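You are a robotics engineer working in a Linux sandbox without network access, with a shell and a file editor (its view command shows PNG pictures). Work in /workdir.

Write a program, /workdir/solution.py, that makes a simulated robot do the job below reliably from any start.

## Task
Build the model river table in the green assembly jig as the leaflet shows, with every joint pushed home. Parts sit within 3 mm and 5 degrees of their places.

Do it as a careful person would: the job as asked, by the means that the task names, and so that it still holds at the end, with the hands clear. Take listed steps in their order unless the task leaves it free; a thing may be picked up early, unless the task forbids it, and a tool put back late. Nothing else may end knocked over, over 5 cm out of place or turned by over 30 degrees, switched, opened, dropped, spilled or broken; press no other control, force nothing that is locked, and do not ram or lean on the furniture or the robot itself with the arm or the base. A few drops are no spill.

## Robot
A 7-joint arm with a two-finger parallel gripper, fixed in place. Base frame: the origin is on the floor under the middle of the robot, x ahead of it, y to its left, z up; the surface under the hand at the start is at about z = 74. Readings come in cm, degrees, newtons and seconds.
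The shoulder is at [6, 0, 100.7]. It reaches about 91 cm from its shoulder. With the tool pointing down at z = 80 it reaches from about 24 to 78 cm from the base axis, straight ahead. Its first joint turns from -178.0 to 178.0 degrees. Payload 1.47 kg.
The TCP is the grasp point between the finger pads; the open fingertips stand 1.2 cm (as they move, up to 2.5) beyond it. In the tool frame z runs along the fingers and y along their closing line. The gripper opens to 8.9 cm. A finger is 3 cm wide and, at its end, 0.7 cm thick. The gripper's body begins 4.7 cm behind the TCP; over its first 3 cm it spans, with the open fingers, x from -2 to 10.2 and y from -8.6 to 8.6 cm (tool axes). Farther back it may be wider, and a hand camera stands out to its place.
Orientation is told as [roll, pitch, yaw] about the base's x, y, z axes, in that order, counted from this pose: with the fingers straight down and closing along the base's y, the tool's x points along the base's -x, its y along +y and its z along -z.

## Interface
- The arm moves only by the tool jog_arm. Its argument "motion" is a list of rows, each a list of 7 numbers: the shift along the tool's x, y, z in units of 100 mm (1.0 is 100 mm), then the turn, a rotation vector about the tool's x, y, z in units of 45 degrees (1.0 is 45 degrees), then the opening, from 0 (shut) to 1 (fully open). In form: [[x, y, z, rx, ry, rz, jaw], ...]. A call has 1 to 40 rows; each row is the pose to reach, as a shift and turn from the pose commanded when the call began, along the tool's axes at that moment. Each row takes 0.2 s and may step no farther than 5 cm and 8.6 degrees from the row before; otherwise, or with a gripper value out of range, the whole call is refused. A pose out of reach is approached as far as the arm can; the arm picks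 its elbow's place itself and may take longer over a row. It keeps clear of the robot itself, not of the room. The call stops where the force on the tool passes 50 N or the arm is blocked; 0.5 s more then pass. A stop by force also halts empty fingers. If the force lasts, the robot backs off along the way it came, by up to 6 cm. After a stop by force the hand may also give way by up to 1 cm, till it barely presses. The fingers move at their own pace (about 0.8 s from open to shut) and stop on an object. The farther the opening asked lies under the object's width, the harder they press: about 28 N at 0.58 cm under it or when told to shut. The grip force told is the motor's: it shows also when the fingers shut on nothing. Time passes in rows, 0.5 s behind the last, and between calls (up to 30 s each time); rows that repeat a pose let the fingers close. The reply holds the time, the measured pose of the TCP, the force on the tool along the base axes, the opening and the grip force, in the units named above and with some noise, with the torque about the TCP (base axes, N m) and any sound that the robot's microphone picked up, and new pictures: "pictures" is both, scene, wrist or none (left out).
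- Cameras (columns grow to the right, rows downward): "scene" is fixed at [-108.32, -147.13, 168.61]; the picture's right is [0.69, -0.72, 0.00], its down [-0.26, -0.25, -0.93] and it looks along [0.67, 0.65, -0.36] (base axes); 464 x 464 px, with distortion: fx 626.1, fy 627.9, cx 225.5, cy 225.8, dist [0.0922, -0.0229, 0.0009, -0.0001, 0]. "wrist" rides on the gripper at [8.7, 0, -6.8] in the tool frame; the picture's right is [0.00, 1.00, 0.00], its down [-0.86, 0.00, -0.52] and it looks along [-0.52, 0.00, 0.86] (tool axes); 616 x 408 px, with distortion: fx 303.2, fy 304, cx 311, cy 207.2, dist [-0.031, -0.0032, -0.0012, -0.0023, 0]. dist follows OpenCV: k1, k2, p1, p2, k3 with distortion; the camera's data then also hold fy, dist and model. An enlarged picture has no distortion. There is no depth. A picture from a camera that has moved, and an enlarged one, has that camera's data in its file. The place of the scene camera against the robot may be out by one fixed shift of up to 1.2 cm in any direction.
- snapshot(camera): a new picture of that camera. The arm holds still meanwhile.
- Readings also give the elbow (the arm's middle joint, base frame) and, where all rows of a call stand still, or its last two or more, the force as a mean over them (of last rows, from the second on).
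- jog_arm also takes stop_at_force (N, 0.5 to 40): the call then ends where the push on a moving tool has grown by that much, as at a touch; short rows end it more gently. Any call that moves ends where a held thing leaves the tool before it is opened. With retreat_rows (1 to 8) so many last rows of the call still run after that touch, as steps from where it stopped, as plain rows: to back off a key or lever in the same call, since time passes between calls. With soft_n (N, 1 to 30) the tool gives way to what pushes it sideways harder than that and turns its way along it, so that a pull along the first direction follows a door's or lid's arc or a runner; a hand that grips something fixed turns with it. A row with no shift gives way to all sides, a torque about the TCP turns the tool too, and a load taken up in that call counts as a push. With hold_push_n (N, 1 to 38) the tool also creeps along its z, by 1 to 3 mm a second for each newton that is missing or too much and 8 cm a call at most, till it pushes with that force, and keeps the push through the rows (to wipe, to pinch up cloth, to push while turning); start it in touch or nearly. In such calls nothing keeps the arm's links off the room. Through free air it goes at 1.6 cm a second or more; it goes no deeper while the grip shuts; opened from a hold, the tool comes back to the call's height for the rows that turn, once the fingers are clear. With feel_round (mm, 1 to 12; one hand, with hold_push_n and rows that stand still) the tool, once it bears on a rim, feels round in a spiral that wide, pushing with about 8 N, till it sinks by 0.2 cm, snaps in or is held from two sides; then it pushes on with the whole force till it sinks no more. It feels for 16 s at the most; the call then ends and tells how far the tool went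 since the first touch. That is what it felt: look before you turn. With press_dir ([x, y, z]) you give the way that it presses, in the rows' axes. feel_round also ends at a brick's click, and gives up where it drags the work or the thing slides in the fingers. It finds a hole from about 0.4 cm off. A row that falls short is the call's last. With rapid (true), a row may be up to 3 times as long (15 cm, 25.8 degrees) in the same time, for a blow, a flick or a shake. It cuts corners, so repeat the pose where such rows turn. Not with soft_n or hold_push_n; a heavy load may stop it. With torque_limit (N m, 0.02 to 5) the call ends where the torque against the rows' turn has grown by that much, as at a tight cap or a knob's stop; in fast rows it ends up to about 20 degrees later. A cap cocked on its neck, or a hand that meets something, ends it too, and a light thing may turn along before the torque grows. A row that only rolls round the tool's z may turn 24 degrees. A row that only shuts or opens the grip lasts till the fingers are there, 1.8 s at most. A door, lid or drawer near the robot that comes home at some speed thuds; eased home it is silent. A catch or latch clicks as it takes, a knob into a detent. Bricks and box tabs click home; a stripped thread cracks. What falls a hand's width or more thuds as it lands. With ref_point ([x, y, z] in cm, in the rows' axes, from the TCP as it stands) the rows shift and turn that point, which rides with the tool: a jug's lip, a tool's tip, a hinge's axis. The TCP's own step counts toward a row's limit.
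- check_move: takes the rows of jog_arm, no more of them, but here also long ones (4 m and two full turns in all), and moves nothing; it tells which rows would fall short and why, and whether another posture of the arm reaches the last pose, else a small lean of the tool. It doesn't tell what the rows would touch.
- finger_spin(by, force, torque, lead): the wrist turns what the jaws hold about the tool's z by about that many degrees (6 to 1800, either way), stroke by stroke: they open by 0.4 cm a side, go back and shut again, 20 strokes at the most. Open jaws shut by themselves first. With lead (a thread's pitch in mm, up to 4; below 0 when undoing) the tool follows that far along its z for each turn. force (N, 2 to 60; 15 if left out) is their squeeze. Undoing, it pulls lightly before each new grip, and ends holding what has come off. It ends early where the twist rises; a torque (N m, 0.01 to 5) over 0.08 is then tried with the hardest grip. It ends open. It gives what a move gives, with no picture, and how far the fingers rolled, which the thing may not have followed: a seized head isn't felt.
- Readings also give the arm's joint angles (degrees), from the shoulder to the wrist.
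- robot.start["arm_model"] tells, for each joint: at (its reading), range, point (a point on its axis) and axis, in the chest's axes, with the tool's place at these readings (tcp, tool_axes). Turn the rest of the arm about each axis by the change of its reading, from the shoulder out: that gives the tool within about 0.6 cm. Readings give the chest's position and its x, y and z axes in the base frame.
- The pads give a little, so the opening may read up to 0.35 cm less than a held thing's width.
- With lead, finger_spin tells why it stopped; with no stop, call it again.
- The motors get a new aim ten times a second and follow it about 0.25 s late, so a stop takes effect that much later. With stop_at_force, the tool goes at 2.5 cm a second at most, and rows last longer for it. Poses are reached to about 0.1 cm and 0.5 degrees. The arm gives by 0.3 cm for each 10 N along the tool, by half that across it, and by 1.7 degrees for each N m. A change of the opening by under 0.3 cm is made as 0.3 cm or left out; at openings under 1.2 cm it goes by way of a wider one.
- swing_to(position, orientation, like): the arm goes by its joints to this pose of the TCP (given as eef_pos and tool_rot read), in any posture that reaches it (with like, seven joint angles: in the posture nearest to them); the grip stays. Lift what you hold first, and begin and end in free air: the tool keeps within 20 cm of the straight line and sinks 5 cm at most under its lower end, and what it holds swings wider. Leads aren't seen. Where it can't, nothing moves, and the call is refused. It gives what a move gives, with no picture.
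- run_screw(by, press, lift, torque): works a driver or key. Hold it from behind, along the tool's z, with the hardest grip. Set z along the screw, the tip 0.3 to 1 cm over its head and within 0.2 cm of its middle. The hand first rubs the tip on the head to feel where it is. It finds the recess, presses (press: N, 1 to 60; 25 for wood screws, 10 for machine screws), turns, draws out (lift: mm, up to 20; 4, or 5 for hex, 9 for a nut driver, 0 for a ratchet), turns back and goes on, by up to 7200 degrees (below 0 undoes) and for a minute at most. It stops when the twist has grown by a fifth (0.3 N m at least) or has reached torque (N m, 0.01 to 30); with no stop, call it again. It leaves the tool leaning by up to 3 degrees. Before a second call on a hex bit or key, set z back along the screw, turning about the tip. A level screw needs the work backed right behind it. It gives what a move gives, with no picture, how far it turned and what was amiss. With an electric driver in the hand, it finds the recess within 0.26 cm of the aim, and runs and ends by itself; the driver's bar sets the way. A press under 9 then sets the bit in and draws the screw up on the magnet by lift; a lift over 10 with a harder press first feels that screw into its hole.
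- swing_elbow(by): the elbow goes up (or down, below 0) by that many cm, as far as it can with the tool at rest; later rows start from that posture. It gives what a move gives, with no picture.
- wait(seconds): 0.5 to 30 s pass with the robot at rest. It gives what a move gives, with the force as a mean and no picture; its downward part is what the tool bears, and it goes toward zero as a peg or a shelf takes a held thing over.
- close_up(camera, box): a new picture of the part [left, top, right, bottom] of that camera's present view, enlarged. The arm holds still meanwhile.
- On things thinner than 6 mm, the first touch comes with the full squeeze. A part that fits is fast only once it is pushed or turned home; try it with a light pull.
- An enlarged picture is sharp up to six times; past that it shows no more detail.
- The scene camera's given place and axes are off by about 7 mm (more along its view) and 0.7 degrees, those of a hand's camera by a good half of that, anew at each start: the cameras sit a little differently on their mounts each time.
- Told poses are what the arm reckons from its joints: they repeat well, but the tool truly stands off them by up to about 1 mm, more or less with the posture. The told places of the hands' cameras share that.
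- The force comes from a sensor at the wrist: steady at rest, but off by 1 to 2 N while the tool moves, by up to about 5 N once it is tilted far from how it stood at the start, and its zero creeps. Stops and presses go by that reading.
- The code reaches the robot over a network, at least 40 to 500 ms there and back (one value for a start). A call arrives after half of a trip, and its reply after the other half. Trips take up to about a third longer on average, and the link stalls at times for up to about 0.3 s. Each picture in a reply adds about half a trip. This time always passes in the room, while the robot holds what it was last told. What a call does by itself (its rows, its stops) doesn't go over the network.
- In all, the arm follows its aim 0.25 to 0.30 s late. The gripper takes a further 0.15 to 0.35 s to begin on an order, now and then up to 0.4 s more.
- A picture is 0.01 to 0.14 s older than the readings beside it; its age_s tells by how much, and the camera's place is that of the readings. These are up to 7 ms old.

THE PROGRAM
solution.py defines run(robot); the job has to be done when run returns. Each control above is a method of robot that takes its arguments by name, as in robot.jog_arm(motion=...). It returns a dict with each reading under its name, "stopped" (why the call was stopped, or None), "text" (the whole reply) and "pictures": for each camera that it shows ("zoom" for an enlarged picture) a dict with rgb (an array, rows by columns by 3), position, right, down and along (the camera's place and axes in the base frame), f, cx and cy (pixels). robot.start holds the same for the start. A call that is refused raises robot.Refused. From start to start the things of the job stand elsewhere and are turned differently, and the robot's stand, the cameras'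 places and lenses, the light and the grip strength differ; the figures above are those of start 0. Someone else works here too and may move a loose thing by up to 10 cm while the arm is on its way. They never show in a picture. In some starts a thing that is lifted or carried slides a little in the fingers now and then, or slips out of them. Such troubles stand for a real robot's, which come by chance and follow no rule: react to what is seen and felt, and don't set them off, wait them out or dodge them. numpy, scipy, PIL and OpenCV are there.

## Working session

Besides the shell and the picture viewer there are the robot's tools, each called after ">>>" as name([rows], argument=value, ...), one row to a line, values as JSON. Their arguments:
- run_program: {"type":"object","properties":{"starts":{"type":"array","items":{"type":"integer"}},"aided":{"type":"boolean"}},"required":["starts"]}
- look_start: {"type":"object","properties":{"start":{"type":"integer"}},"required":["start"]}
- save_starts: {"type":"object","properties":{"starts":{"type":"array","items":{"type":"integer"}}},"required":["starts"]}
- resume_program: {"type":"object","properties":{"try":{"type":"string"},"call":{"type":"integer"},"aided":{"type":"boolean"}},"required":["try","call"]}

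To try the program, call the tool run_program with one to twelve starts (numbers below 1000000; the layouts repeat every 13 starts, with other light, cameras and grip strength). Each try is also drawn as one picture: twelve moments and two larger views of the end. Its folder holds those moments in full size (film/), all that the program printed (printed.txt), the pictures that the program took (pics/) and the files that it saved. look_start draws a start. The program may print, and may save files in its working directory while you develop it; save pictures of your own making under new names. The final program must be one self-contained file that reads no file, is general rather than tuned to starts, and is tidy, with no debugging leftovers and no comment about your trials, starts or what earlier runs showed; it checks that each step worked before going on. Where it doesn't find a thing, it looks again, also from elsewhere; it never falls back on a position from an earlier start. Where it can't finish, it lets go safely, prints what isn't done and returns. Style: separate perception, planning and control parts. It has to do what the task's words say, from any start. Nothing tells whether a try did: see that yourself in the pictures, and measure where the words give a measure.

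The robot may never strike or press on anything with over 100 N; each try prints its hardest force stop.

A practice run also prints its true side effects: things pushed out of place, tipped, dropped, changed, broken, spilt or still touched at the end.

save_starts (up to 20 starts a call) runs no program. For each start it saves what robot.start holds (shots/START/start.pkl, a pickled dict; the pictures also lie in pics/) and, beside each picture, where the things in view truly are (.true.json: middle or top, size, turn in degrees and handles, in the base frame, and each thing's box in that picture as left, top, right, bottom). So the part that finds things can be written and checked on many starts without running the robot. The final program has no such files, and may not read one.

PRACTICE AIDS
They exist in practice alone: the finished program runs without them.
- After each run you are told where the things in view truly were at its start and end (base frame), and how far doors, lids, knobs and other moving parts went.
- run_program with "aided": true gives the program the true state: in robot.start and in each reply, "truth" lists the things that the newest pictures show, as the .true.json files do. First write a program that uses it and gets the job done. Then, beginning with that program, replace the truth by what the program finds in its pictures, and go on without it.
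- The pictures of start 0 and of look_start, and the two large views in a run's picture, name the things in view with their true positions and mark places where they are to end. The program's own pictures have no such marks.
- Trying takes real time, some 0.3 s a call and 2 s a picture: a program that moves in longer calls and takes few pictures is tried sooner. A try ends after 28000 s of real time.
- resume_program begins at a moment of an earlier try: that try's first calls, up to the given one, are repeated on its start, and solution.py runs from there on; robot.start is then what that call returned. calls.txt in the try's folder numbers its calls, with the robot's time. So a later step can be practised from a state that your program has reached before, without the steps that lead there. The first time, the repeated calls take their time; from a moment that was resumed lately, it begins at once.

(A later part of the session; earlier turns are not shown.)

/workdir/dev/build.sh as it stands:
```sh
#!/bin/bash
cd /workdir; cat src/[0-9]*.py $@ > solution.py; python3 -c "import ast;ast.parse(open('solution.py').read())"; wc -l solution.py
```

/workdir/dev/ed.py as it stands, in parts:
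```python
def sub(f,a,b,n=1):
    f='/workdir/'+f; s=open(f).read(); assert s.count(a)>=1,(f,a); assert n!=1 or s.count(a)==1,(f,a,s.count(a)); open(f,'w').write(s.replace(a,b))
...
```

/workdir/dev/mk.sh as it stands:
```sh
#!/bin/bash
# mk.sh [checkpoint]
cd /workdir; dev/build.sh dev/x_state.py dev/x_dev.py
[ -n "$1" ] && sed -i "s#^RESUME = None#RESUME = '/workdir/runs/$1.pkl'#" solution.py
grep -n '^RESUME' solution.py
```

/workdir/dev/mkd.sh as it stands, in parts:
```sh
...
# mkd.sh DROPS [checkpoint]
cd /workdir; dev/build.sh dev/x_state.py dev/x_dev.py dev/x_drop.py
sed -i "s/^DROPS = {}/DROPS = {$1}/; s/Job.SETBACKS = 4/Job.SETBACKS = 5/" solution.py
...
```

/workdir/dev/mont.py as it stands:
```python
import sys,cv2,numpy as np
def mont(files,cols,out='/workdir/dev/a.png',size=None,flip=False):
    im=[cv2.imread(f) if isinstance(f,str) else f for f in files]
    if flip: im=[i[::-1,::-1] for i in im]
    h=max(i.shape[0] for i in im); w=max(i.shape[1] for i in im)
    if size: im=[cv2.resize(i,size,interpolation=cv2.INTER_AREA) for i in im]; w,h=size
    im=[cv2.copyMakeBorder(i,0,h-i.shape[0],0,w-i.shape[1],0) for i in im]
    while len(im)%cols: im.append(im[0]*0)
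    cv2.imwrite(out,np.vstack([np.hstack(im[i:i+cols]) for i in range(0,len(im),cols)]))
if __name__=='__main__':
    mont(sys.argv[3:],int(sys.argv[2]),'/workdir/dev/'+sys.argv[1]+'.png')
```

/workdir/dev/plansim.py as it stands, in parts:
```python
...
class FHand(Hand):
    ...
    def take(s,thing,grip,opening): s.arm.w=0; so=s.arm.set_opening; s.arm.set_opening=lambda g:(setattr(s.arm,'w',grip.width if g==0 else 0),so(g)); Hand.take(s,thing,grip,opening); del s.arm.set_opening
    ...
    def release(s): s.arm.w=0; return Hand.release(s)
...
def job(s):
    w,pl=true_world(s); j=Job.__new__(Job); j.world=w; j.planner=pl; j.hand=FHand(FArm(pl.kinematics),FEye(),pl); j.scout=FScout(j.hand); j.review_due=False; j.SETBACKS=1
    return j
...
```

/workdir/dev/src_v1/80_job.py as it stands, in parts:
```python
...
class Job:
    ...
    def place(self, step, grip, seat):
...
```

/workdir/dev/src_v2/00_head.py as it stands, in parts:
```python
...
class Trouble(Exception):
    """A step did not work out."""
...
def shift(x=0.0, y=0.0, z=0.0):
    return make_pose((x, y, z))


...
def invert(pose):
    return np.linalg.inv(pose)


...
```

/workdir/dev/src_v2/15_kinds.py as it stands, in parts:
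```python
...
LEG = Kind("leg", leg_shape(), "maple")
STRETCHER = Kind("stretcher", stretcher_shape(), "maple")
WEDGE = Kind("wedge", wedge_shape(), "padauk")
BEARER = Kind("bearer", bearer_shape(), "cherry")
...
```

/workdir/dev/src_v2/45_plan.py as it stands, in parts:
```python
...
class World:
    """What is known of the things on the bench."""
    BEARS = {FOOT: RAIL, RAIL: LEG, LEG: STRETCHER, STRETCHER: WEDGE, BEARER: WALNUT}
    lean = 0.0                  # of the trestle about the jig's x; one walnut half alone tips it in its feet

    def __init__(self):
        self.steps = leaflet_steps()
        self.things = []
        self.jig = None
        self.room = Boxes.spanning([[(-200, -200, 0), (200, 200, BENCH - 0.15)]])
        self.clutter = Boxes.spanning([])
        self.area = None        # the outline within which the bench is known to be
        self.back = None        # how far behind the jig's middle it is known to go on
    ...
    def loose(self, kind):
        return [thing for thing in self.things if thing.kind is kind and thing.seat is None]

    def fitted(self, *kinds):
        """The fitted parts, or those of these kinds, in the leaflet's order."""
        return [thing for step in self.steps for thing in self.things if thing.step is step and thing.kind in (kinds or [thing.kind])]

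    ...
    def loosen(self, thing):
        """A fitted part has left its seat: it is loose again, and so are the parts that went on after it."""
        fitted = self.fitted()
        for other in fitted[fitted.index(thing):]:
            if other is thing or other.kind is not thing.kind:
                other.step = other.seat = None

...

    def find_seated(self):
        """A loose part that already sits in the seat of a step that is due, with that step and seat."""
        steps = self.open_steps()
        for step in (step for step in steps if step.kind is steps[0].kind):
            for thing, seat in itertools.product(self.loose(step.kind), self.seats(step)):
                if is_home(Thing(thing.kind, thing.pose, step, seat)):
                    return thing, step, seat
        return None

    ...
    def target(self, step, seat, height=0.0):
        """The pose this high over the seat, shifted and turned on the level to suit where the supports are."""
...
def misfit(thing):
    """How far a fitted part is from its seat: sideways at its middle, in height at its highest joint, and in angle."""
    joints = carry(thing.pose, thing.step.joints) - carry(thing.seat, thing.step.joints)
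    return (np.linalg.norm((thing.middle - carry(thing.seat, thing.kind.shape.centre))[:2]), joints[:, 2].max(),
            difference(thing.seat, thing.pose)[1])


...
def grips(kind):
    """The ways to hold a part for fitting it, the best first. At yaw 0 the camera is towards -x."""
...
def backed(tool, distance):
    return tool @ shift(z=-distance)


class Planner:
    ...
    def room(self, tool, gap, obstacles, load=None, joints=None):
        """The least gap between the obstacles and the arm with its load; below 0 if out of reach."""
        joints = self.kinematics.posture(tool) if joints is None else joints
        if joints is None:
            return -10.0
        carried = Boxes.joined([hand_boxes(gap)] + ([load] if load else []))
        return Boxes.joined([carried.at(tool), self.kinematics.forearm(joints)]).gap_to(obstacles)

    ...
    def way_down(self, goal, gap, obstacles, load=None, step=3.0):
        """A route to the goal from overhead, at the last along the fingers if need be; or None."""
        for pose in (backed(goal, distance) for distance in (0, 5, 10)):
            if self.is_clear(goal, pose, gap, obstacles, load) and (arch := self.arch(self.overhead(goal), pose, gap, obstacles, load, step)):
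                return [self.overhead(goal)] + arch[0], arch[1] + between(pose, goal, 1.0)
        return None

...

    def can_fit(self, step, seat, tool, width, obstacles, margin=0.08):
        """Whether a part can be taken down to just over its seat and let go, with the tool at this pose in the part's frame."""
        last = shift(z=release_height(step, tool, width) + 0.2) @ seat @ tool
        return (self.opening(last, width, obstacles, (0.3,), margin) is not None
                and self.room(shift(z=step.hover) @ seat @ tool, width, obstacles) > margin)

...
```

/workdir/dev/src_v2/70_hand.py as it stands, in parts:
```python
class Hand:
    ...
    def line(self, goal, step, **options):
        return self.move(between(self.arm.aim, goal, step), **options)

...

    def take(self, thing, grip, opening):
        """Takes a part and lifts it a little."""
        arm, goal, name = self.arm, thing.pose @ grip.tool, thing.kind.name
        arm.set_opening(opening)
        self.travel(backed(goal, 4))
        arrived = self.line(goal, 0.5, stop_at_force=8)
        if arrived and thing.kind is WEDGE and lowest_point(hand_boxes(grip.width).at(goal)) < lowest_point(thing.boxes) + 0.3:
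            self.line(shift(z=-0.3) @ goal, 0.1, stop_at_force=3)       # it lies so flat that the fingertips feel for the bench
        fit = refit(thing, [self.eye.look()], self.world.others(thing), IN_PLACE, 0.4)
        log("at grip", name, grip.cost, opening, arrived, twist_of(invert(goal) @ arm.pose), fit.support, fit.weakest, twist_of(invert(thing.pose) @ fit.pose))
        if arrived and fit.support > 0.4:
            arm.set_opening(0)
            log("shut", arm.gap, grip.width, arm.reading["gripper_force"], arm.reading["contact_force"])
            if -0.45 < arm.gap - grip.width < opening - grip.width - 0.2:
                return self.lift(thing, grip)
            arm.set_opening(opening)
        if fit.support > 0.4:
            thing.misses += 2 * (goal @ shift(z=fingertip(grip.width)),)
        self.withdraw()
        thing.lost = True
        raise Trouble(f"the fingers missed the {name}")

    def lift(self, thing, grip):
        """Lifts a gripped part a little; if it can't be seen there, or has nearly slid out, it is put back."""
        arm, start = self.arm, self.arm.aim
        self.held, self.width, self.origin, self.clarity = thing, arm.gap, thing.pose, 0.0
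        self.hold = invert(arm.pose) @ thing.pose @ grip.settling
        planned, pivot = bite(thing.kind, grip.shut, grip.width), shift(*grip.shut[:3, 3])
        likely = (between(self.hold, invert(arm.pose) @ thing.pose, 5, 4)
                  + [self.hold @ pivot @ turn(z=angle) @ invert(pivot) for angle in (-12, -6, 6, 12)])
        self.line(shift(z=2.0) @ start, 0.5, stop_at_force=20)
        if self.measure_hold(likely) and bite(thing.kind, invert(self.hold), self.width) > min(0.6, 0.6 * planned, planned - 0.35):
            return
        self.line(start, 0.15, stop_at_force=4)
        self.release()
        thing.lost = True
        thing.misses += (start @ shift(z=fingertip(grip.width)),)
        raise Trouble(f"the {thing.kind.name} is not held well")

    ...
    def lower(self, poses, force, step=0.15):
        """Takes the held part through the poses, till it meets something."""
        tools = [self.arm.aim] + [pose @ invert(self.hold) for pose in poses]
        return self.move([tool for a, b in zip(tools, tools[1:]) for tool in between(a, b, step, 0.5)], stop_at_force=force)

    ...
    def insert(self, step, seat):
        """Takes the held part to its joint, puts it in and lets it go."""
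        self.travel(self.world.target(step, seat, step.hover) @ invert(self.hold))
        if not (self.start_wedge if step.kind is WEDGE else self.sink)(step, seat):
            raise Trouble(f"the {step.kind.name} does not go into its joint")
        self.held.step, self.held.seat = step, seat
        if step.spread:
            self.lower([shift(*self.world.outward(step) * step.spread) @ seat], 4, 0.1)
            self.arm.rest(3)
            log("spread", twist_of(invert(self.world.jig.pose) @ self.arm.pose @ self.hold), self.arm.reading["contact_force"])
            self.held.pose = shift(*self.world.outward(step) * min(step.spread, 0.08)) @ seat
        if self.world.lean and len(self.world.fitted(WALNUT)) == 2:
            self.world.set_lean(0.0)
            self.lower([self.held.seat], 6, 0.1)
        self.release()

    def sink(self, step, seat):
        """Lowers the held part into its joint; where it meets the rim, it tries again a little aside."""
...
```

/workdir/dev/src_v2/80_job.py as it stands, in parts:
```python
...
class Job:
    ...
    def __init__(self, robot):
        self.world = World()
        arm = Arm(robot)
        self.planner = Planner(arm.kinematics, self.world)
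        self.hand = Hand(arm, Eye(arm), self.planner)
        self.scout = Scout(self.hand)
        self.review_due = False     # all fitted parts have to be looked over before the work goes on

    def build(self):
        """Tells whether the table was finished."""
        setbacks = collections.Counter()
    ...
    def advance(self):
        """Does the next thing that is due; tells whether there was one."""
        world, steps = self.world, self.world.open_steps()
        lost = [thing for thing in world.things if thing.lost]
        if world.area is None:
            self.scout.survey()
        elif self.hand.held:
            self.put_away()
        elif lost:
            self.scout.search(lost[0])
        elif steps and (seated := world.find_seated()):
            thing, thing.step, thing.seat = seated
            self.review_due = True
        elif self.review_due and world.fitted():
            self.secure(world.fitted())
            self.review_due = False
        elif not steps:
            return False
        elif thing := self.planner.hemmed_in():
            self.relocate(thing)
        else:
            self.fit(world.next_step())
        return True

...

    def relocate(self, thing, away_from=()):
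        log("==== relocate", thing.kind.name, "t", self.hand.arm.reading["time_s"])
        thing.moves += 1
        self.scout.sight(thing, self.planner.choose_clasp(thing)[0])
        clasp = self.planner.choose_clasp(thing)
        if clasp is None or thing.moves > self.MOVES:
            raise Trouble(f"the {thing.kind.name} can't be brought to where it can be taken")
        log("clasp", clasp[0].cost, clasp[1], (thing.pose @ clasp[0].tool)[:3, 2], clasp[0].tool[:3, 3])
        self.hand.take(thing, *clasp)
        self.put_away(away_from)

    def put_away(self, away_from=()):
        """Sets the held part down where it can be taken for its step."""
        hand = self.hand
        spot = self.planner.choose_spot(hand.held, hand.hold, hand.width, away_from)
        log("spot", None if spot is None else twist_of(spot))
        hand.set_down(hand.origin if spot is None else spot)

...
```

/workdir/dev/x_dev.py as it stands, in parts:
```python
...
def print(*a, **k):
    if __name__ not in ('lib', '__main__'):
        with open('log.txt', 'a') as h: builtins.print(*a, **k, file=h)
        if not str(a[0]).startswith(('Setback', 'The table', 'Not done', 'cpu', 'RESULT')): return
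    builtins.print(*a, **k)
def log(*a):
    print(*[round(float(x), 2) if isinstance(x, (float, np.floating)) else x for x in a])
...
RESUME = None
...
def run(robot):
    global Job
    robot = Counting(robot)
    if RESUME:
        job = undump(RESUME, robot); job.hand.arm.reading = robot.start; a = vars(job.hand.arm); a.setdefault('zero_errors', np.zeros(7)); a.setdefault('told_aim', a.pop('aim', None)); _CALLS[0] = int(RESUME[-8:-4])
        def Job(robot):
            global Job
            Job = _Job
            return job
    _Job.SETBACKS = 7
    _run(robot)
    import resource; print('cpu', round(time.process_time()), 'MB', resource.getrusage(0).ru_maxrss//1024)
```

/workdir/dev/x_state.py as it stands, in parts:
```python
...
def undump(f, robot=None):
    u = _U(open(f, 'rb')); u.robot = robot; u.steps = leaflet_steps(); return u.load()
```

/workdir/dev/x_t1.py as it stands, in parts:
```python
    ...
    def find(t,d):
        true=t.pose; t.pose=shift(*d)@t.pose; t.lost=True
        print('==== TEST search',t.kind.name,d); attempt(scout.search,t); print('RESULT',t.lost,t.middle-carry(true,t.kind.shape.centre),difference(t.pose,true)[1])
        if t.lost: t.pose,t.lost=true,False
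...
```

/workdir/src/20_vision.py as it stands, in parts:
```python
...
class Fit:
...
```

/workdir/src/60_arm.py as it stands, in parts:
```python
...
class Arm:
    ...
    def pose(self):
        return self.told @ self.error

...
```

```bash
cd /workdir; for r in runs/043_*; do awk '/==== step [34] leg/{f=1} /==== step 5/{f=0} f' $r/log.txt | grep -B1 -A1 '^spread' | grep -v '^down\|^--' | cut -c1-90 | tr '\n' ' ' | sed 's/\[k[0-9]*\]//g; s/  */ /g' ; echo; done
```

```text
spread [ -9.56 -0.03 1.31 0.31 -0.29 -90.01] [1.8, -2.0, -0.6] inspect leg [-0.08 0.02 -0.03 -0.05 -0.02 -0.07] 0.74 0.59 235.8 0.01 spread [ 9.66 -0.04 1.31 -0.43 -0.06 -89.95] [-1.7, 1.0, -0.5] inspect leg [ 0.08 0.02 0. -0. 0.06 -0.06] 0.74 0.56 241.2 0.01 
spread [ -9.6 0.01 1.32 0.35 -0.15 -90.1 ] [0.7, -1.7, 0.6] inspect leg [-0.06 0.05 -0.04 -0.23 -0.38 -0.23] 0.54 0.43 240.8 0.01 spread [ 9.62 -0.02 1.3 -0.15 0.29 -89.94] [1.1, 2.7, 0.4] inspect leg [ 0.07 0.04 -0.06 0.08 -0.07 -0.06] 0.76 0.6 238.4 0.01 
spread [ -9.62 -0. 1.32 0.26 -0. -90.04] [0.0, -1.4, 2.7] inspect leg [-0.11 -0.03 0.04 -0.14 -0.12 -0.08] 0.67 0.55 241.4 0.01 spread [ 9.56 0.01 1.24 -0.15 0.36 -89.96] [0.6, 1.3, 0.0] inspect leg [ 0.09 -0.01 -0. 0.18 0. -0.04] 0.68 0.49 238.2 0.01 
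spread [ -9.61 0.02 1.3 0.47 -0.03 -90.13] [2.2, -0.8, 0.8] inspect leg [-0.09 0.04 0.01 0.1 -0.07 0. ] 0.7 0.56 243.2 0.01 spread [ 9.63 -0. 1.27 -0.33 0.05 -89.96] [-2.1, 1.2, 0.7] inspect leg [ 0.07 0.04 -0.01 0.17 -0.01 -0.01] 0.72 0.58 242.6 0.01 
spread [ -9.62 0.05 1.26 0.4 -0.03 -90.2 ] [-0.5, -1.3, 0.3] inspect leg [-0.08 0. -0.05 0.02 0.08 0.09] 0.72 0.58 240.2 0.01 spread [ 9.58 0.01 1.36 -0.32 0.42 -89.94] [-0.5, 2.2, 2.7] inspect leg [ 0.05 -0.02 -0.09 -0.02 -0.02 -0.06] 0.66 0.54 236.2 0.01 
spread [-9.64 0.02 1.35 -0.18 -0.32 89.9 ] [0.6, -2.3, 0.9] inspect leg [-0.09 0.06 -0.02 0.01 0.01 -0.02] 0.72 0.58 238.4 0.01 spread [ 9.61 0.03 1.31 0.25 0.05 89.99] [0.2, 2.3, 0.7] inspect leg [ 0.08 0.07 -0.02 -0.08 -0.02 0.04] 0.75 0.6 241.6 0.01 
spread [ -9.58 -0.09 1.25 0.27 -0.58 -89.87] [-0.7, -1.5, 0.3] inspect leg [-0.08 0.09 -0. 0.08 -0.01 0.06] 0.72 0.58 240.6 0.01 spread [ 9.61 -0.01 1.29 -0.27 0.11 -90.09] [-0.2, 2.6, 0.2] inspect leg [ 0.1 -0.01 0.02 -0.11 0.03 0. ] 0.72 0.56 239.0 0.01 
spread [-9.6 0.05 1.33 -0.1 -0.25 90.02] [0.4, -2.4, -0.2] inspect leg [-0.08 0.05 -0.02 -0. 0.01 -0.01] 0.72 0.58 240.0 0.01 spread [ 9.65 0.03 1.31 0.06 -0.15 90.03] [-0.5, 0.4, 0.0] inspect leg [ 0.1 0.04 0.03 0.06 0.08 -0.08] 0.7 0.54 240.8 0.01 
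spread [ -9.58 0.01 1.3 0.18 -0.22 -89.88] [1.6, -1.3, -0.1] inspect leg [-0.08 0.06 -0.02 0.05 0.03 0.01] 0.72 0.57 240.4 0.01 spread [ 9.59 -0.07 1.25 -0.42 -0.06 -89.76] [-2.0, -0.4, 0.2] inspect leg [ 0.09 0.09 -0. 0.03 0.01 -0.04] 0.75 0.58 241.8 0.01 
spread [ -9.65 0.03 1.26 0.14 -0.18 -90.07] [1.5, -0.8, 0.1] inspect leg [-0.07 0.03 -0.01 -0.08 -0.01 -0.08] 0.77 0.6 241.6 0.01 spread [ 9.57 0.02 1.31 -0.12 0.34 -89.99] [-1.3, 2.9, -0.2] inspect leg [ 0.08 0.05 -0.03 0.13 -0.03 -0.07] 0.71 0.62 240.8 0.01 
spread [ -9.65 -0.03 1.27 0.27 0.02 -90.29] [1.8, -0.6, 0.3] inspect leg [-0.1 0.01 0. 0. -0.03 0.04] 0.74 0.55 244.8 0.01 spread [ 9.55 -0.03 1.28 -0.29 0.38 -90.01] [-1.3, 1.9, 0.8] inspect leg [ 0.08 0.1 0. 0.16 0.06 -0.04] 0.68 0.52 245.2 0.01 
spread [ -9.63 0. 1.29 0.26 -0.2 -89.87] [1.0, -2.2, 0.4] inspect leg [-0.09 0. 0.02 0.07 -0.08 0.24] 0.72 0.57 241.2 0.01 spread [ 9.58 0.01 1.29 -0.27 0.33 -90.15] [-2.2, 1.4, 0.4] inspect leg [ 0.09 -0.02 -0.02 0.15 -0.05 -0.05] 0.73 0.61 239.0 0.01 
```

```bash
cd /workdir; for r in runs/040_start5[1-9] runs/041_start64 runs/041_start69 runs/041_start73; do echo $r; awk '/^==== /{f=0} /==== relocate wedge/{f=1} /==== step [67]/{print; g=2} f||g-->0' $r/log.txt | grep '^====\|Setback\|sight' | cut -c1-100; done | head -90
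```

```text
runs/040_start51
==== step 6 wedge t 649.9
==== step 6 wedge t 649.9
[k34] sight wedge [ 0.05  0.02 -0.    0.05  0.01  0.05] 0.94 0.77
==== step 6 wedge t 821.4
==== step 6 wedge t 821.4
[k44] sight wedge [-0.01  0.08  0.    0.6   0.01  2.81] 0.88 0.79
==== relocate wedge t 1030.3
[k57] sight wedge [ 0.01 -0.06  0.02  0.   -0.18 -0.  ] 0.82 0.57
==== step 7 wedge t 1100.0
==== step 7 wedge t 1100.0
[k60] sight wedge [-0.08  0.38 -0.02 -0.    0.01 11.47] 0.88 0.58
runs/040_start52
==== step 6 wedge t 963.5
==== step 6 wedge t 963.5
[k46] sight wedge [ 0.08  0.1  -0.   -0.04 -0.01 -0.01] 0.93 0.72
==== step 6 wedge t 1376.4
==== step 6 wedge t 1376.4
[k70] sight wedge [-0.12  0.01 -0.01  0.   -0.   -0.38] 0.91 0.6
==== step 6 wedge t 1848.9
==== step 6 wedge t 1848.9
[k94] sight wedge [-0.11 -0.   -0.01  0.   -0.    0.02] 0.91 0.6
==== step 6 wedge t 2527.8
==== step 6 wedge t 2527.8
[k129] sight wedge [-0.  0.  0.  0. -0. -0.] 0.0 0.0
==== relocate wedge t 2635.7
[k132] sight wedge [ 0.04 -0.03  0.03 -0.    0.06 -0.  ] 0.79 0.55
==== step 6 wedge t 2695.1
==== step 6 wedge t 2695.1
[k135] sight wedge [ 0.   -0.22 -0.01  0.01 -0.01 -0.04] 0.9 0.58
==== step 7 wedge t 2885.6
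==== step 7 wedge t 2885.6
[k148] sight wedge [ 0.08  0.1  -0.   -0.1  -0.06 -0.04] 0.92 0.75
==== step 7 wedge t 3061.5
==== step 7 wedge t 3061.5
[k159] sight wedge [ 0.05 -0.06  0.   -0.74 -0.24  0.81] 0.92 0.86
runs/040_start53
==== step 6 wedge t 858.5
==== step 6 wedge t 858.5
[k46] sight wedge [ 0.11  0.11 -0.    0.17  0.05 -0.03] 0.87 0.67
==== step 6 wedge t 1366.7
==== step 6 wedge t 1366.7
[k81] sight wedge [-0.03 -0.49  0.02  0.18  0.67  0.35] 0.01 0.0
==== step 6 wedge t 1769.0
==== step 6 wedge t 1769.0
[k88] sight wedge [ 0.12  0.07 -0.    0.   -0.15 -0.08] 0.88 0.73
==== step 6 wedge t 2164.3
==== step 6 wedge t 2164.3
==== relocate wedge t 2277.9
[k115] sight wedge [-0.03  0.02 -0.04  0.4   0.24  0.01] 0.96 0.88
Setback: the wedge is not held well.
==== relocate wedge t 2392.7
[k119] sight wedge [-0.01  0.01  0.02  0.07  0.2   0.1 ] 0.92 0.55
==== relocate wedge t 2432.6
[k122] sight wedge [-0.11  0.05 -1.13  0.19  0.01 -0.01] 0.95 0.69
==== step 6 wedge t 2480.6
==== step 6 wedge t 2480.6
[k125] sight wedge [-0.03  0.09 -0.   -1.21  0.31  0.3 ] 0.04 0.01
runs/040_start54
==== step 6 wedge t 924.9
==== step 6 wedge t 924.9
[k43] sight wedge [ 0.11  0.08  0.    0.08 -0.19  0.02] 0.96 0.91
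==== relocate wedge t 1086.4
[k53] sight wedge [ 0.04 -0.02 -0.01  0.27 -0.48  0.83] 0.85 0.6
==== relocate wedge t 1153.4
[k56] sight wedge [-0.01 -0.01  0.    0.    0.36 -0.  ] 0.82 0.55
==== step 6 wedge t 1211.2
==== step 6 wedge t 1211.2
[k59] sight wedge [ 0.07  0.14 -0.01 -0.   -0.01 -0.08] 0.94 0.76
==== step 6 wedge t 1351.9
==== step 6 wedge t 1351.9
[k69] sight wedge [ 0.12  0.06  0.    0.04 -0.09  0.37] 0.9 0.81
==== relocate wedge t 1577.7
[k83] sight wedge [-0.   -0.02  0.03 -0.12  0.   -0.01] 0.97 0.86
==== step 7 wedge t 1628.9
==== step 7 wedge t 1628.9
[k86] sight wedge [ 0.03  0.01 -0.01 -0.   -0.01  0.44] 0.93 0.7
==== relocate wedge t 1767.7
[k97] sight wedge [ 0.1  -0.06  0.04  0.   -1.2  -0.01] 0.86 0.72
==== step 7 wedge t 1824.8
==== step 7 wedge t 1824.8
[k100] sight wedge [-0.01  0.08 -0.01 -0.   -0.01  0.13] 0.92 0.65
runs/040_start55
==== step 6 wedge t 800.6
==== step 6 wedge t 800.6
[k36] sight wedge [ 0.1   0.05 -0.    0.03  0.01  0.08] 0.91 0.77
==== step 6 wedge t 976.1
==== step 6 wedge t 976.1
[k46] sight wedge [ 0.05 -0.02  0.   -0.22  0.09  1.58] 0.8 0.47
==== relocate wedge t 1178.7
```

```bash
cd /workdir; cp -r src dev/src_v3; grep -n "def between" -A10 src/00_head.py; cat > /tmp/e1.py <<'E'
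import sys; sys.path.insert(0,'dev')
from ed import sub, between
f='src/70_hand.py'
sub(f,'''    def take(self, thing, grip, opening):
        """Takes a part and lifts it a little."""''','''    def take(self, thing, grip, opening, height=2.0):
        """Takes a part and lifts it by this height."""''')
sub(f,'return self.lift(thing, grip)','return self.lift(thing, grip, height)')
sub(f,'''    def lift(self, thing, grip):
        """Lifts a gripped part a little; if''','''    def lift(self, thing, grip, height):
        """Lifts a gripped part; if''')
sub(f,'self.line(shift(z=2.0) @ start, 0.5, stop_at_force=20)','self.line(shift(z=height) @ start, 0.5, stop_at_force=20)')
sub(f,'''does not go into its joint")
        self.held.step''','''does not go into its joint")
        self.leave(step, seat)

    def reseat(self, thing, grip, opening):
        """Grips a fitted part and sets it as when it went in; the stretcher is eased off the legs for that."""
        step, seat, height = thing.step, thing.seat, 0.3 * (thing.kind is STRETCHER)
        self.take(thing, grip, opening, height)
        self.lower([self.world.target(step, seat, over) for over in (height, -step.overtravel)], 4)
        self.leave(step, seat)

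    def leave(self, step, seat):
        """Draws the held part, which is down in its joint, to where it is to stay, and lets it go."""
        self.held.step''')
f='src/45_plan.py'
sub(f,'''    def find_seated(self):''','''    def wedges_too_deep(self):
        """Whether a wedge that can still be drawn out is so low that it would settle out of its place."""
        least = 0.05 if self.loose(WEDGE) else -0.1
        return not self.fitted(BEARER) and any(misfit(wedge)[1] < least for wedge in self.fitted(WEDGE))

    def find_seated(self):''')
sub(f,'''    def can_fit(self, step,''','''    def choose_regrip(self, thing):
        """A grip and its opening for a fitted part, where it sits; or None."""
        obstacles = self.world.obstacles(thing)
        for grip, higher in itertools.product(grips(thing.kind), (0, 0.25, 0.5)):
            tool = thing.pose @ shift(z=higher) @ grip.tool
            opening = self.opening(tool, grip.width, obstacles, (0.6, 0.35), 0.15)
            if opening and self.way_down(backed(tool, 4), opening, self.world.obstacles()):
                return grip._replace(tool=invert(thing.pose) @ tool), opening
        return None

    def can_fit(self, step,''')
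f='src/80_job.py'
sub(f,'''on the bench

''','''on the bench
    FRESH_STARTS = 3            # with the wedges

''')
sub(f,'''work goes on
''','''work goes on
        self.spread_due = False     # the legs have to be spread again before the wedges go in
        self.fresh_starts = 0
''')
sub(f,'''        elif not steps:
            return False
''','''        elif self.fresh_starts < self.FRESH_STARTS and (self.spread_due or world.wedges_too_deep()):
            self.spread_legs()
        elif not steps:
            return False
''')
sub(f,'''    def relocate(self, thing, away_from=()):''','''    def spread_legs(self):
        """Takes out wedges that have drawn the legs together too far, and sets the legs and the stretcher anew."""
        world, hand = self.world, self.hand
        self.fresh_starts += 1
        self.spread_due = self.review_due = True
        for thing in world.fitted(WEDGE) + world.fitted(LEG, STRETCHER):
            log("==== redo", thing.kind.name, "t", self.hand.arm.reading["time_s"])
            choice, step = self.planner.choose_regrip(thing), thing.step
            if choice is None:
                raise Trouble(f"the hand can't get at the {thing.kind.name}")
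            if thing.kind is WEDGE:
                world.loosen(thing)
                hand.take(thing, *choice, step.hover)
                self.put_away()
            else:
                hand.reseat(thing, *choice)
        self.spread_due = False

    def relocate(self, thing, away_from=()):''')
sub(f,'''for its step."""
        hand = self.hand
        spot''','''for its step; one that is in its joint is left there."""
        hand = self.hand
        if hand.held.seat is not None:
            return hand.release()
        spot''')
f='dev/x_dev.py'
sub(f,"_CALLS[0] = int(RESUME[-8:-4])","_CALLS[0] = int(RESUME[-8:-4]); vars(job).setdefault('spread_due', False); vars(job).setdefault('fresh_starts', 0)")
E
python3 /tmp/e1.py; cat > dev/regrip_t.py <<'E'
import sys,glob,time; sys.path.insert(0,'/workdir/dev')
from lib import *
E
sed -n 1,30p dev/lib.py; sed -n 1,60p dev/plansim.py
```

```text
79:def between(first, second, step, angle_step=7.5):
80-    """Evenly spaced poses after the first, up to the second."""
81-    twist = twist_of(invert(first) @ second)
82-    count = int(max(1, np.ceil(np.linalg.norm(twist[:3]) / step - 1e-6), np.ceil(np.linalg.norm(twist[3:]) / angle_step)))
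83-    return [first @ pose_of(twist * k / count) for k in range(1, count + 1)]
84-
85-
86-def heading(vector):
87-    return np.degrees(np.arctan2(vector[1], vector[0]))
88-
89-
import glob,sys,pickle,time
sys.path.insert(0,'/workdir/dev')
exec(''.join(open(f).read() for f in sorted(glob.glob('/workdir/src/[0-9]*.py'))+['/workdir/dev/x_state.py']))
from mont import mont
np.set_printoptions(precision=3,suppress=True,linewidth=160)
X11=pose_of([0.189,0.375,-0.101,0.3,-0.11,-0.222])
def pk(f): return list(pickle.load(open(f,'rb'))['pictures'].values())[0]
def LS(n,ids,run='007_start11'): return [Shot(pk(f'/workdir/runs/{run}/{n}_{i}.pkl'),X11,8.88) for i in ids]
def draw(shot,items,occ=(),sc=1):
    im=np.ascontiguousarray(cv2.resize(shot.rgb[...,::-1],None,fx=sc,fy=sc,interpolation=cv2.INTER_CUBIC))
    for shape,pose in items:
        v=visible_edges(shape,pose,shot,occ)
        for p in shot.project(carry(pose,shape.points[v]))[0]:
            cv2.circle(im,tuple(int(round(x)) for x in ((p+.5)*sc-.5)*16),12,(255,255,0),-1,cv2.LINE_AA,4)
    return im
def edge_report(shape,pose,shots,occ=(),sym=True):
    rows={}
    for shot in shots:
        v=visible_edges(shape,pose,shot,occ)
        if v.sum()<8: continue
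        m=match_edges(shape,pose,np.eye(4),shot,v,0.08)
        tan={tuple(p):t for p,t in zip(shape.points,shape.tangents)}
        for p,o,s,sl in zip(m.points,m.offsets,m.strengths,m.slopes):
            t=tan[tuple(p)]; ax=np.argmax(np.abs(t))
            if abs(t[ax])<0.999: key=('slant',)
            else: key=('xyz'[ax],)+tuple(np.round(np.abs(np.delete(p,ax)),2))
            k=np.argmin(np.abs(o)+10*(s<0.2))
            sg=np.sign(p+1e-9)
            if s[k]>0.2 and abs(o[k])<0.12: rows.setdefault(key,[]).append((*(sl[:3]*sg),o[k]))
    for k,r in sorted(rows.items(),key=str):
# planning-only simulation of the job
from lib import *
import traceback
VERB=False
def log(*a):
    if VERB and (str(a[0]).startswith('====') or a[0] in('spot','clasp')): print('  ',*a)
def keep(*a): pass
def checkpoint(j): pass
import lib
lib.log=log; lib.keep=keep; lib.checkpoint=checkpoint
class FArm(Arm):
    def __init__(s,k): s.kinematics=k; s.aim=shift(45,-10,110)@turn(z=90)@FINGERS_DOWN; s.opening=FULL_GAP; s.reading={'time_s':0,'gripper_force':0,'contact_force':0}; s.w=0; s.bad=0
    aim=None
    told=pose=property(lambda s:s.aim)
    gap=property(lambda s:max(s.opening,s.w))
    def send(s,poses,**o):
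        for p in poses[-1:]:
            if s.kinematics.posture(p) is None: s.bad+=1; print('   UNREACHABLE',twist_of(p))
        s.aim=poses[-1]; return True
    def swing(s,g): s.aim=g; return True
    def raise_elbow(s,a): return True
class FEye:
    def look(s): return None
    def photograph(s,*a,**k): return []
class FHand(Hand):
    def measure_hold(s,likely=()): return True
    def take(s,thing,grip,opening): s.arm.w=0; so=s.arm.set_opening; s.arm.set_opening=lambda g:(setattr(s.arm,'w',grip.width if g==0 else 0),so(g)); Hand.take(s,thing,grip,opening); del s.arm.set_opening
    def drag(s,thing,tool,way):
        s.arm.set_opening(0); s.travel(shift(z=1.5)@tool); s.arm.aim=shift(z=3)@way@tool; thing.pose=way@thing.pose
        f=squared(thing.kind,thing.pose,2,30)
        if f is not None and thing.kind.shape.boxes.at(f).gap_to(Boxes.joined(x.boxes for x in s.world.others(thing)))>0: thing.pose=f
        s.drags=getattr(s,'drags',0)+1
    def release(s): s.arm.w=0; return Hand.release(s)
    def start_wedge(s,step,seat):
        Hand.start_wedge(s,step,seat); return True
def okfit(thing,*a,**k): return Fit(thing.pose if thing.seat is None else thing.seat,1,1,100,np.zeros(6))
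lib.refit=okfit; lib.fit_loose=okfit; lib.fit_in_place=okfit
class FScout(Scout):
    def search(s,thing): thing.lost=False
    def measure_lean(s,shots):
        w=s.world
        w.set_lean((-4 if w.fitted(WALNUT)[0].step.seat[1,3]>0 else 4) if len(w.fitted(WALNUT))==1 else 0)
def job(s):
    w,pl=true_world(s); j=Job.__new__(Job); j.world=w; j.planner=pl; j.hand=FHand(FArm(pl.kinematics),FEye(),pl); j.scout=FScout(j.hand); j.review_due=False; j.SETBACKS=1
    return j
if __name__=='__main__':
    for s in map(int,sys.argv[1:]):
        t=time.time(); j=job(s); r=j.build()
        print(s,r,[(x.kind.name,x.moves) for x in j.world.things if x.moves],round(time.time()-t),flush=True)
```

```bash
cd /workdir/dev; sed -i 's/j.review_due=False;/j.review_due=j.spread_due=False; j.fresh_starts=0;/' plansim.py; sed -i 's/def take(s,thing,grip,opening): /def take(s,thing,grip,opening,*h): /; s/Hand.take(s,thing,grip,opening)/Hand.take(s,thing,grip,opening,*h)/' plansim.py
cat > resetsim.py <<'E'
from plansim import *
import plansim
for s in map(int,sys.argv[1:]):
    t=time.time(); j=job(s)
    def fit(thing,*a,**k):
        deep=thing.kind is WEDGE and thing.seat is not None and j.fresh_starts==0 and len(j.world.fitted(WEDGE))==2
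        return Fit(thing.pose if thing.seat is None else shift(z=-0.45*deep)@thing.seat,1,1,100,np.zeros(6))
    lib.fit_in_place=fit
    r=j.build()
    print(s,r,j.fresh_starts,[(x.kind.name,x.moves) for x in j.world.things if x.moves],round(time.time()-t),flush=True)
E
(OMP_NUM_THREADS=1 timeout 400 python3 resetsim.py 0 1 2 3 4 5 6 > /tmp/a.txt 2>&1 & OMP_NUM_THREADS=1 timeout 400 python3 resetsim.py 7 8 9 10 11 12 > /tmp/b.txt 2>&1; wait); cat /tmp/a.txt /tmp/b.txt
```

```text
0 True 3 [] 18
1 True 3 [] 19
2 True 3 [] 21
3 True 3 [('walnut half', 1)] 22
4 True 3 [('bearer', 1), ('bearer', 1), ('walnut half', 1)] 31
5 True 3 [('foot', 1), ('leg', 1), ('leg', 1)] 100
6 True 3 [] 18
7 True 3 [] 17
8 True 3 [] 17
9 True 3 [] 19
10 True 3 [('bearer', 1)] 26
11 True 3 [] 20
12 True 3 [('foot', 1)] 21
```

```bash
cd /workdir; awk '/==== step 7/,/==== step 9/' runs/043_start81/log.txt | grep '^\[c\|inspect wedge\|====' | cut -c1-120; dev/mk.sh 043_start81/c0732
```

```text
==== step 7 wedge t 833.0
[k56] inspect wedge [ 0.12 -0.04 -0.13 -0.01  0.6  -2.26] 0.62 0.28 24.2 0.05
[c665]
[k63] inspect wedge [-0.11  0.03  0.23  1.19 -1.32 -0.09] 0.67 0.49 20.7 0.02
[k64] inspect wedge [-0.01  0.05 -0.15  0.29  0.72 -1.95] 0.73 0.39 19.2 0.02
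[k65] inspect wedge [-0.22  0.03  0.15  1.04 -2.04 -0.16] 0.69 0.39 25.5 0.04
[k66] inspect wedge [-0.2   0.05  0.14  1.42 -2.09  0.05] 0.68 0.36 25.3 0.04
[c732]
==== step 8 bearer t 1069.9
[c780]
==== step 9 bearer t 1130.1
2711 solution.py
2698:RESUME = '/workdir/runs/043_start81/c0732.pkl'
```

>>> resume_program(try="043_start81", call=732)

```text
start 81: the program ran to its end; ended at 1839 s after 518 calls; force stops 0; side effects: none; picture: runs/044_start81/film.png
truly, at the start (base frame, cm): table foot middle [59.3, 19.5, 75.3], turned -41.0 degrees; table leg middle [67.5, 18.6, 80.5], turned -42.0 degrees; tusk wedge middle [75.2, 11.7, 77.4], turned -42.0 degrees; top bearer middle [70.7, -1.4, 75.6], turned 32.0 degrees; walnut top half middle [33.5, 41.2, 74.8], turned -135.0 degrees; table foot middle [31.4, 17.8, 75.3], turned 83.0 degrees; table leg middle [71.2, 15.2, 80.5], turned -42.0 degrees; tusk wedge middle [78.5, 8.8, 77.4], turned -42.0 degrees; top bearer middle [85.3, 1.2, 75.6], turned 125.0 degrees; walnut top half middle [19.0, 60.7, 74.8], turned 46.0 degrees; foot rail middle [43.6, 20.0, 75.0], turned 135.0 degrees; slotted stretcher middle [47.0, 4.0, 75.1], turned 146.0 degrees; resin river middle [27.0, 52.4, 74.8], turned 49.0 degrees; slotted block middle [73.1, 13.6, 75.0], turned -42.0 degrees; leaflet middle [69.3, 46.7, 87.3], turned -46.0 degrees
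truly, at the end (base frame, cm): table foot middle [41.1, 37.9, 76.2], turned 135.0 degrees; table leg middle [41.1, 37.9, 81.9], turned 135.0 degrees; tusk wedge middle [55.4, 23.6, 82.3], turned 135.0 degrees; top bearer middle [54.6, 24.4, 87.6], turned 135.0 degrees; walnut top half middle [50.9, 34.1, 88.4], turned -45.0 degrees; table foot middle [54.6, 24.4, 76.2], turned 135.0 degrees; table leg middle [54.6, 24.4, 81.9], turned 135.0 degrees; tusk wedge middle [40.3, 38.7, 81.9], turned -45.0 degrees; top bearer middle [41.2, 37.9, 87.6], turned -45.0 degrees; walnut top half middle [44.8, 28.1, 88.4], turned 135.0 degrees; foot rail middle [47.9, 31.2, 76.4], turned 135.0 degrees; slotted stretcher middle [47.9, 31.2, 81.6], turned 135.0 degrees; resin river middle [48.0, 31.1, 88.4], turned -45.0 degrees
Setback: the hand can't get at the wedge.
Setback: the hand can't get at the wedge.
Setback: the hand can't get at the wedge.
The table is built, and every part was seen in its seat.
cpu 120 MB 433
```

```bash
cd /workdir/dev; cat > regrip_t.py <<'E'
from lib import *
import re
def log(*a): pass
for r in sys.argv[1:]:
    T=open(f'/workdir/runs/{r}/log.txt').read()
    c=re.findall(r'\[c(\d+)\]',T[:T.find('==== step 8')])[-1]
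    j=undump(f'/workdir/runs/{r}/c{int(c):04d}.pkl')
    w,pl=j.world,j.planner
    for th in w.fitted(WEDGE):
        ch=pl.choose_regrip(th)
        print(r,c,np.round(misfit(th),2),ch and (round(ch[0].cost,1),ch[1],ch[0].tool[:3,3]))
        if not ch:
            ob=w.obstacles(th)
            print([[round(pl.room(th.pose@shift(z=h)@g.tool,g.width,ob),2) for h in (0,.25,.5)] for g in grips(WEDGE)[:8]])
E
python3 regrip_t.py $(cd ../runs; ls -d 043_*)
```

```text
043_start62 841 [0.16 0.1  0.44] (3.0, 1.9, array([-1.689,  0.   ,  6.886]))
043_start62 841 [0.14 0.07 0.62] (0.0, 1.9, array([-1.05 ,  0.   ,  6.069]))
043_start63 818 [0.26 0.13 2.6 ] None
[[np.float64(-0.09), np.float64(-0.08), np.float64(-0.08)], [np.float64(-0.95), np.float64(-0.95), np.float64(-0.94)], [np.float64(-0.95), np.float64(-0.95), np.float64(-0.94)], [np.float64(-0.09), np.float64(-0.08), np.float64(-0.08)], [np.float64(-0.06), np.float64(-0.06), np.float64(-0.05)], [np.float64(-0.31), np.float64(-0.31), np.float64(-0.3)], [np.float64(-0.94), np.float64(-0.94), np.float64(-0.93)], [np.float64(-0.95), np.float64(-0.94), np.float64(-0.94)]]
043_start63 818 [0.01 0.07 1.56] (0.0, 1.9, array([-1.05 , -0.   ,  6.319]))
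043_start74 683 [ 0.12 -0.4   1.31] (0.0, 1.9, array([-1.05 ,  0.   ,  6.319]))
043_start74 683 [ 0.09 -0.02  1.91] (3.0, 1.9, array([-1.689,  0.   ,  6.636]))
043_start75 762 [0.16 0.16 2.75] None
[[np.float64(-0.1), np.float64(-0.09), np.float64(-0.09)], [np.float64(-0.99), np.float64(-0.99), np.float64(-0.99)], [np.float64(-0.99), np.float64(-0.99), np.float64(-0.99)], [np.float64(-0.1), np.float64(-0.09), np.float64(-0.09)], [np.float64(-0.07), np.float64(-0.07), np.float64(-0.07)], [np.float64(-0.34), np.float64(-0.34), np.float64(-0.33)], [np.float64(-0.99), np.float64(-0.99), np.float64(-0.99)], [np.float64(-0.99), np.float64(-0.99), np.float64(-0.99)]]
043_start75 762 [ 0.05 -0.04  1.4 ] (3.0, 1.9, array([-1.689,  0.   ,  6.386]))
043_start76 810 [0.14 0.13 3.33] None
[[np.float64(-0.05), np.float64(-0.05), np.float64(-0.04)], [np.float64(-0.94), np.float64(-0.94), np.float64(-0.94)], [np.float64(-0.94), np.float64(-0.94), np.float64(-0.94)], [np.float64(-0.05), np.float64(-0.05), np.float64(-0.04)], [np.float64(-0.03), np.float64(-0.02), np.float64(-0.02)], [np.float64(-0.35), np.float64(-0.29), np.float64(-0.29)], [np.float64(-0.94), np.float64(-0.94), np.float64(-0.94)], [np.float64(-0.94), np.float64(-0.94), np.float64(-0.94)]]
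043_start76 810 [0.1  0.08 0.93] None
[[np.float64(0.02), np.float64(0.03), np.float64(0.04)], [np.float64(-0.96), np.float64(-0.96), np.float64(-0.96)], [np.float64(-0.96), np.float64(-0.96), np.float64(-0.96)], [np.float64(0.02), np.float64(0.03), np.float64(0.04)], [np.float64(0.06), np.float64(0.07), np.float64(0.08)], [np.float64(-0.24), np.float64(-0.18), np.float64(-0.14)], [np.float64(-0.96), np.float64(-0.96), np.float64(-0.96)], [np.float64(-0.96), np.float64(-0.96), np.float64(-0.96)]]
043_start77 774 [0.13 0.16 4.1 ] None
[[np.float64(-0.08), np.float64(-0.07), np.float64(-0.07)], [np.float64(-0.99), np.float64(-0.99), np.float64(-0.99)], [np.float64(-0.99), np.float64(-0.99), np.float64(-0.99)], [np.float64(-0.08), np.float64(-0.07), np.float64(-0.07)], [np.float64(-0.05), np.float64(-0.05), np.float64(-0.05)], [np.float64(-0.34), np.float64(-0.34), np.float64(-0.32)], [np.float64(-0.99), np.float64(-0.99), np.float64(-0.99)], [np.float64(-0.99), np.float64(-0.99), np.float64(-0.99)]]
043_start77 774 [0.1  0.1  0.42] (1.6, 1.9, array([-1.394,  0.   ,  6.511]))
043_start78 1006 [0.16 0.12 1.13] None
[[np.float64(-0.03), np.float64(-0.02), np.float64(-0.01)], [np.float64(-0.88), np.float64(-0.88), np.float64(-0.88)], [np.float64(-0.88), np.float64(-0.88), np.float64(-0.88)], [np.float64(-0.03), np.float64(-0.02), np.float64(-0.01)], [np.float64(0.0), np.float64(0.01), np.float64(0.03)], [np.float64(-0.25), np.float64(-0.23), np.float64(-0.19)], [np.float64(-0.88), np.float64(-0.88), np.float64(-0.88)], [np.float64(-0.88), np.float64(-0.88), np.float64(-0.88)]]
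043_start78 1006 [ 0.06 -0.05  0.65] (1.6, 1.9, array([-1.394,  0.   ,  6.261]))
043_start79 753 [0.18 0.14 2.6 ] None
[[np.float64(-0.0), np.float64(0.0), np.float64(0.01)], [np.float64(-0.96), np.float64(-0.96), np.float64(-0.96)], [np.float64(-0.96), np.float64(-0.96), np.float64(-0.96)], [np.float64(-0.0), np.float64(0.0), np.float64(0.01)], [np.float64(0.02), np.float64(0.03), np.float64(0.04)], [np.float64(-0.28), np.float64(-0.21), np.float64(-0.18)], [np.float64(-0.96), np.float64(-0.96), np.float64(-0.96)], [np.float64(-0.95), np.float64(-0.95), np.float64(-0.95)]]
043_start79 753 [0.13 0.05 1.11] (0.0, 1.4, array([-1.05 ,  0.   ,  6.569]))
043_start80 727 [0.15 0.07 2.11] None
[[np.float64(0.03), np.float64(0.04), np.float64(0.05)], [np.float64(-0.92), np.float64(-0.92), np.float64(-0.92)], [np.float64(-0.92), np.float64(-0.92), np.float64(-0.92)], [np.float64(0.03), np.float64(0.04), np.float64(0.05)], [np.float64(0.06), np.float64(0.07), np.float64(0.08)], [np.float64(-0.3), np.float64(-0.2), np.float64(-0.16)], [np.float64(-0.92), np.float64(-0.92), np.float64(-0.92)], [np.float64(-0.91), np.float64(-0.91), np.float64(-0.92)]]
043_start80 727 [0.1  0.05 0.81] (3.0, 1.9, array([-1.689,  0.   ,  6.386]))
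043_start81 732 [0.21 0.16 2.53] None
[[np.float64(-0.07), np.float64(-0.07), np.float64(-0.06)], [np.float64(-0.91), np.float64(-0.91), np.float64(-0.91)], [np.float64(-0.91), np.float64(-0.91), np.float64(-0.91)], [np.float64(-0.07), np.float64(-0.07), np.float64(-0.06)], [np.float64(-0.05), np.float64(-0.04), np.float64(-0.04)], [np.float64(-0.31), np.float64(-0.26), np.float64(-0.26)], [np.float64(-0.91), np.float64(-0.91), np.float64(-0.91)], [np.float64(-0.91), np.float64(-0.91), np.float64(-0.91)]]
043_start81 732 [ 0.05 -0.15  2.1 ] (0.0, 1.4, array([-1.05 ,  0.   ,  6.569]))
043_start82 975 [0.21 0.15 2.32] None
[[np.float64(-0.02), np.float64(-0.01), np.float64(0.0)], [np.float64(-0.91), np.float64(-0.91), np.float64(-0.91)], [np.float64(-0.91), np.float64(-0.91), np.float64(-0.91)], [np.float64(-0.02), np.float64(-0.01), np.float64(0.0)], [np.float64(0.02), np.float64(0.02), np.float64(0.03)], [np.float64(-0.26), np.float64(-0.24), np.float64(-0.21)], [np.float64(-0.91), np.float64(-0.91), np.float64(-0.91)], [np.float64(-0.91), np.float64(-0.91), np.float64(-0.91)]]
043_start82 975 [0.04 0.02 0.2 ] (0.0, 1.9, array([-1.05 ,  0.   ,  6.069]))
043_start83 818 [ 0.11 -0.05  1.86] (1.6, 1.4, array([-1.394,  0.   ,  6.511]))
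043_start83 818 [ 0.1  -0.11  1.45] (1.6, 1.9, array([-1.394,  0.   ,  6.261]))
```

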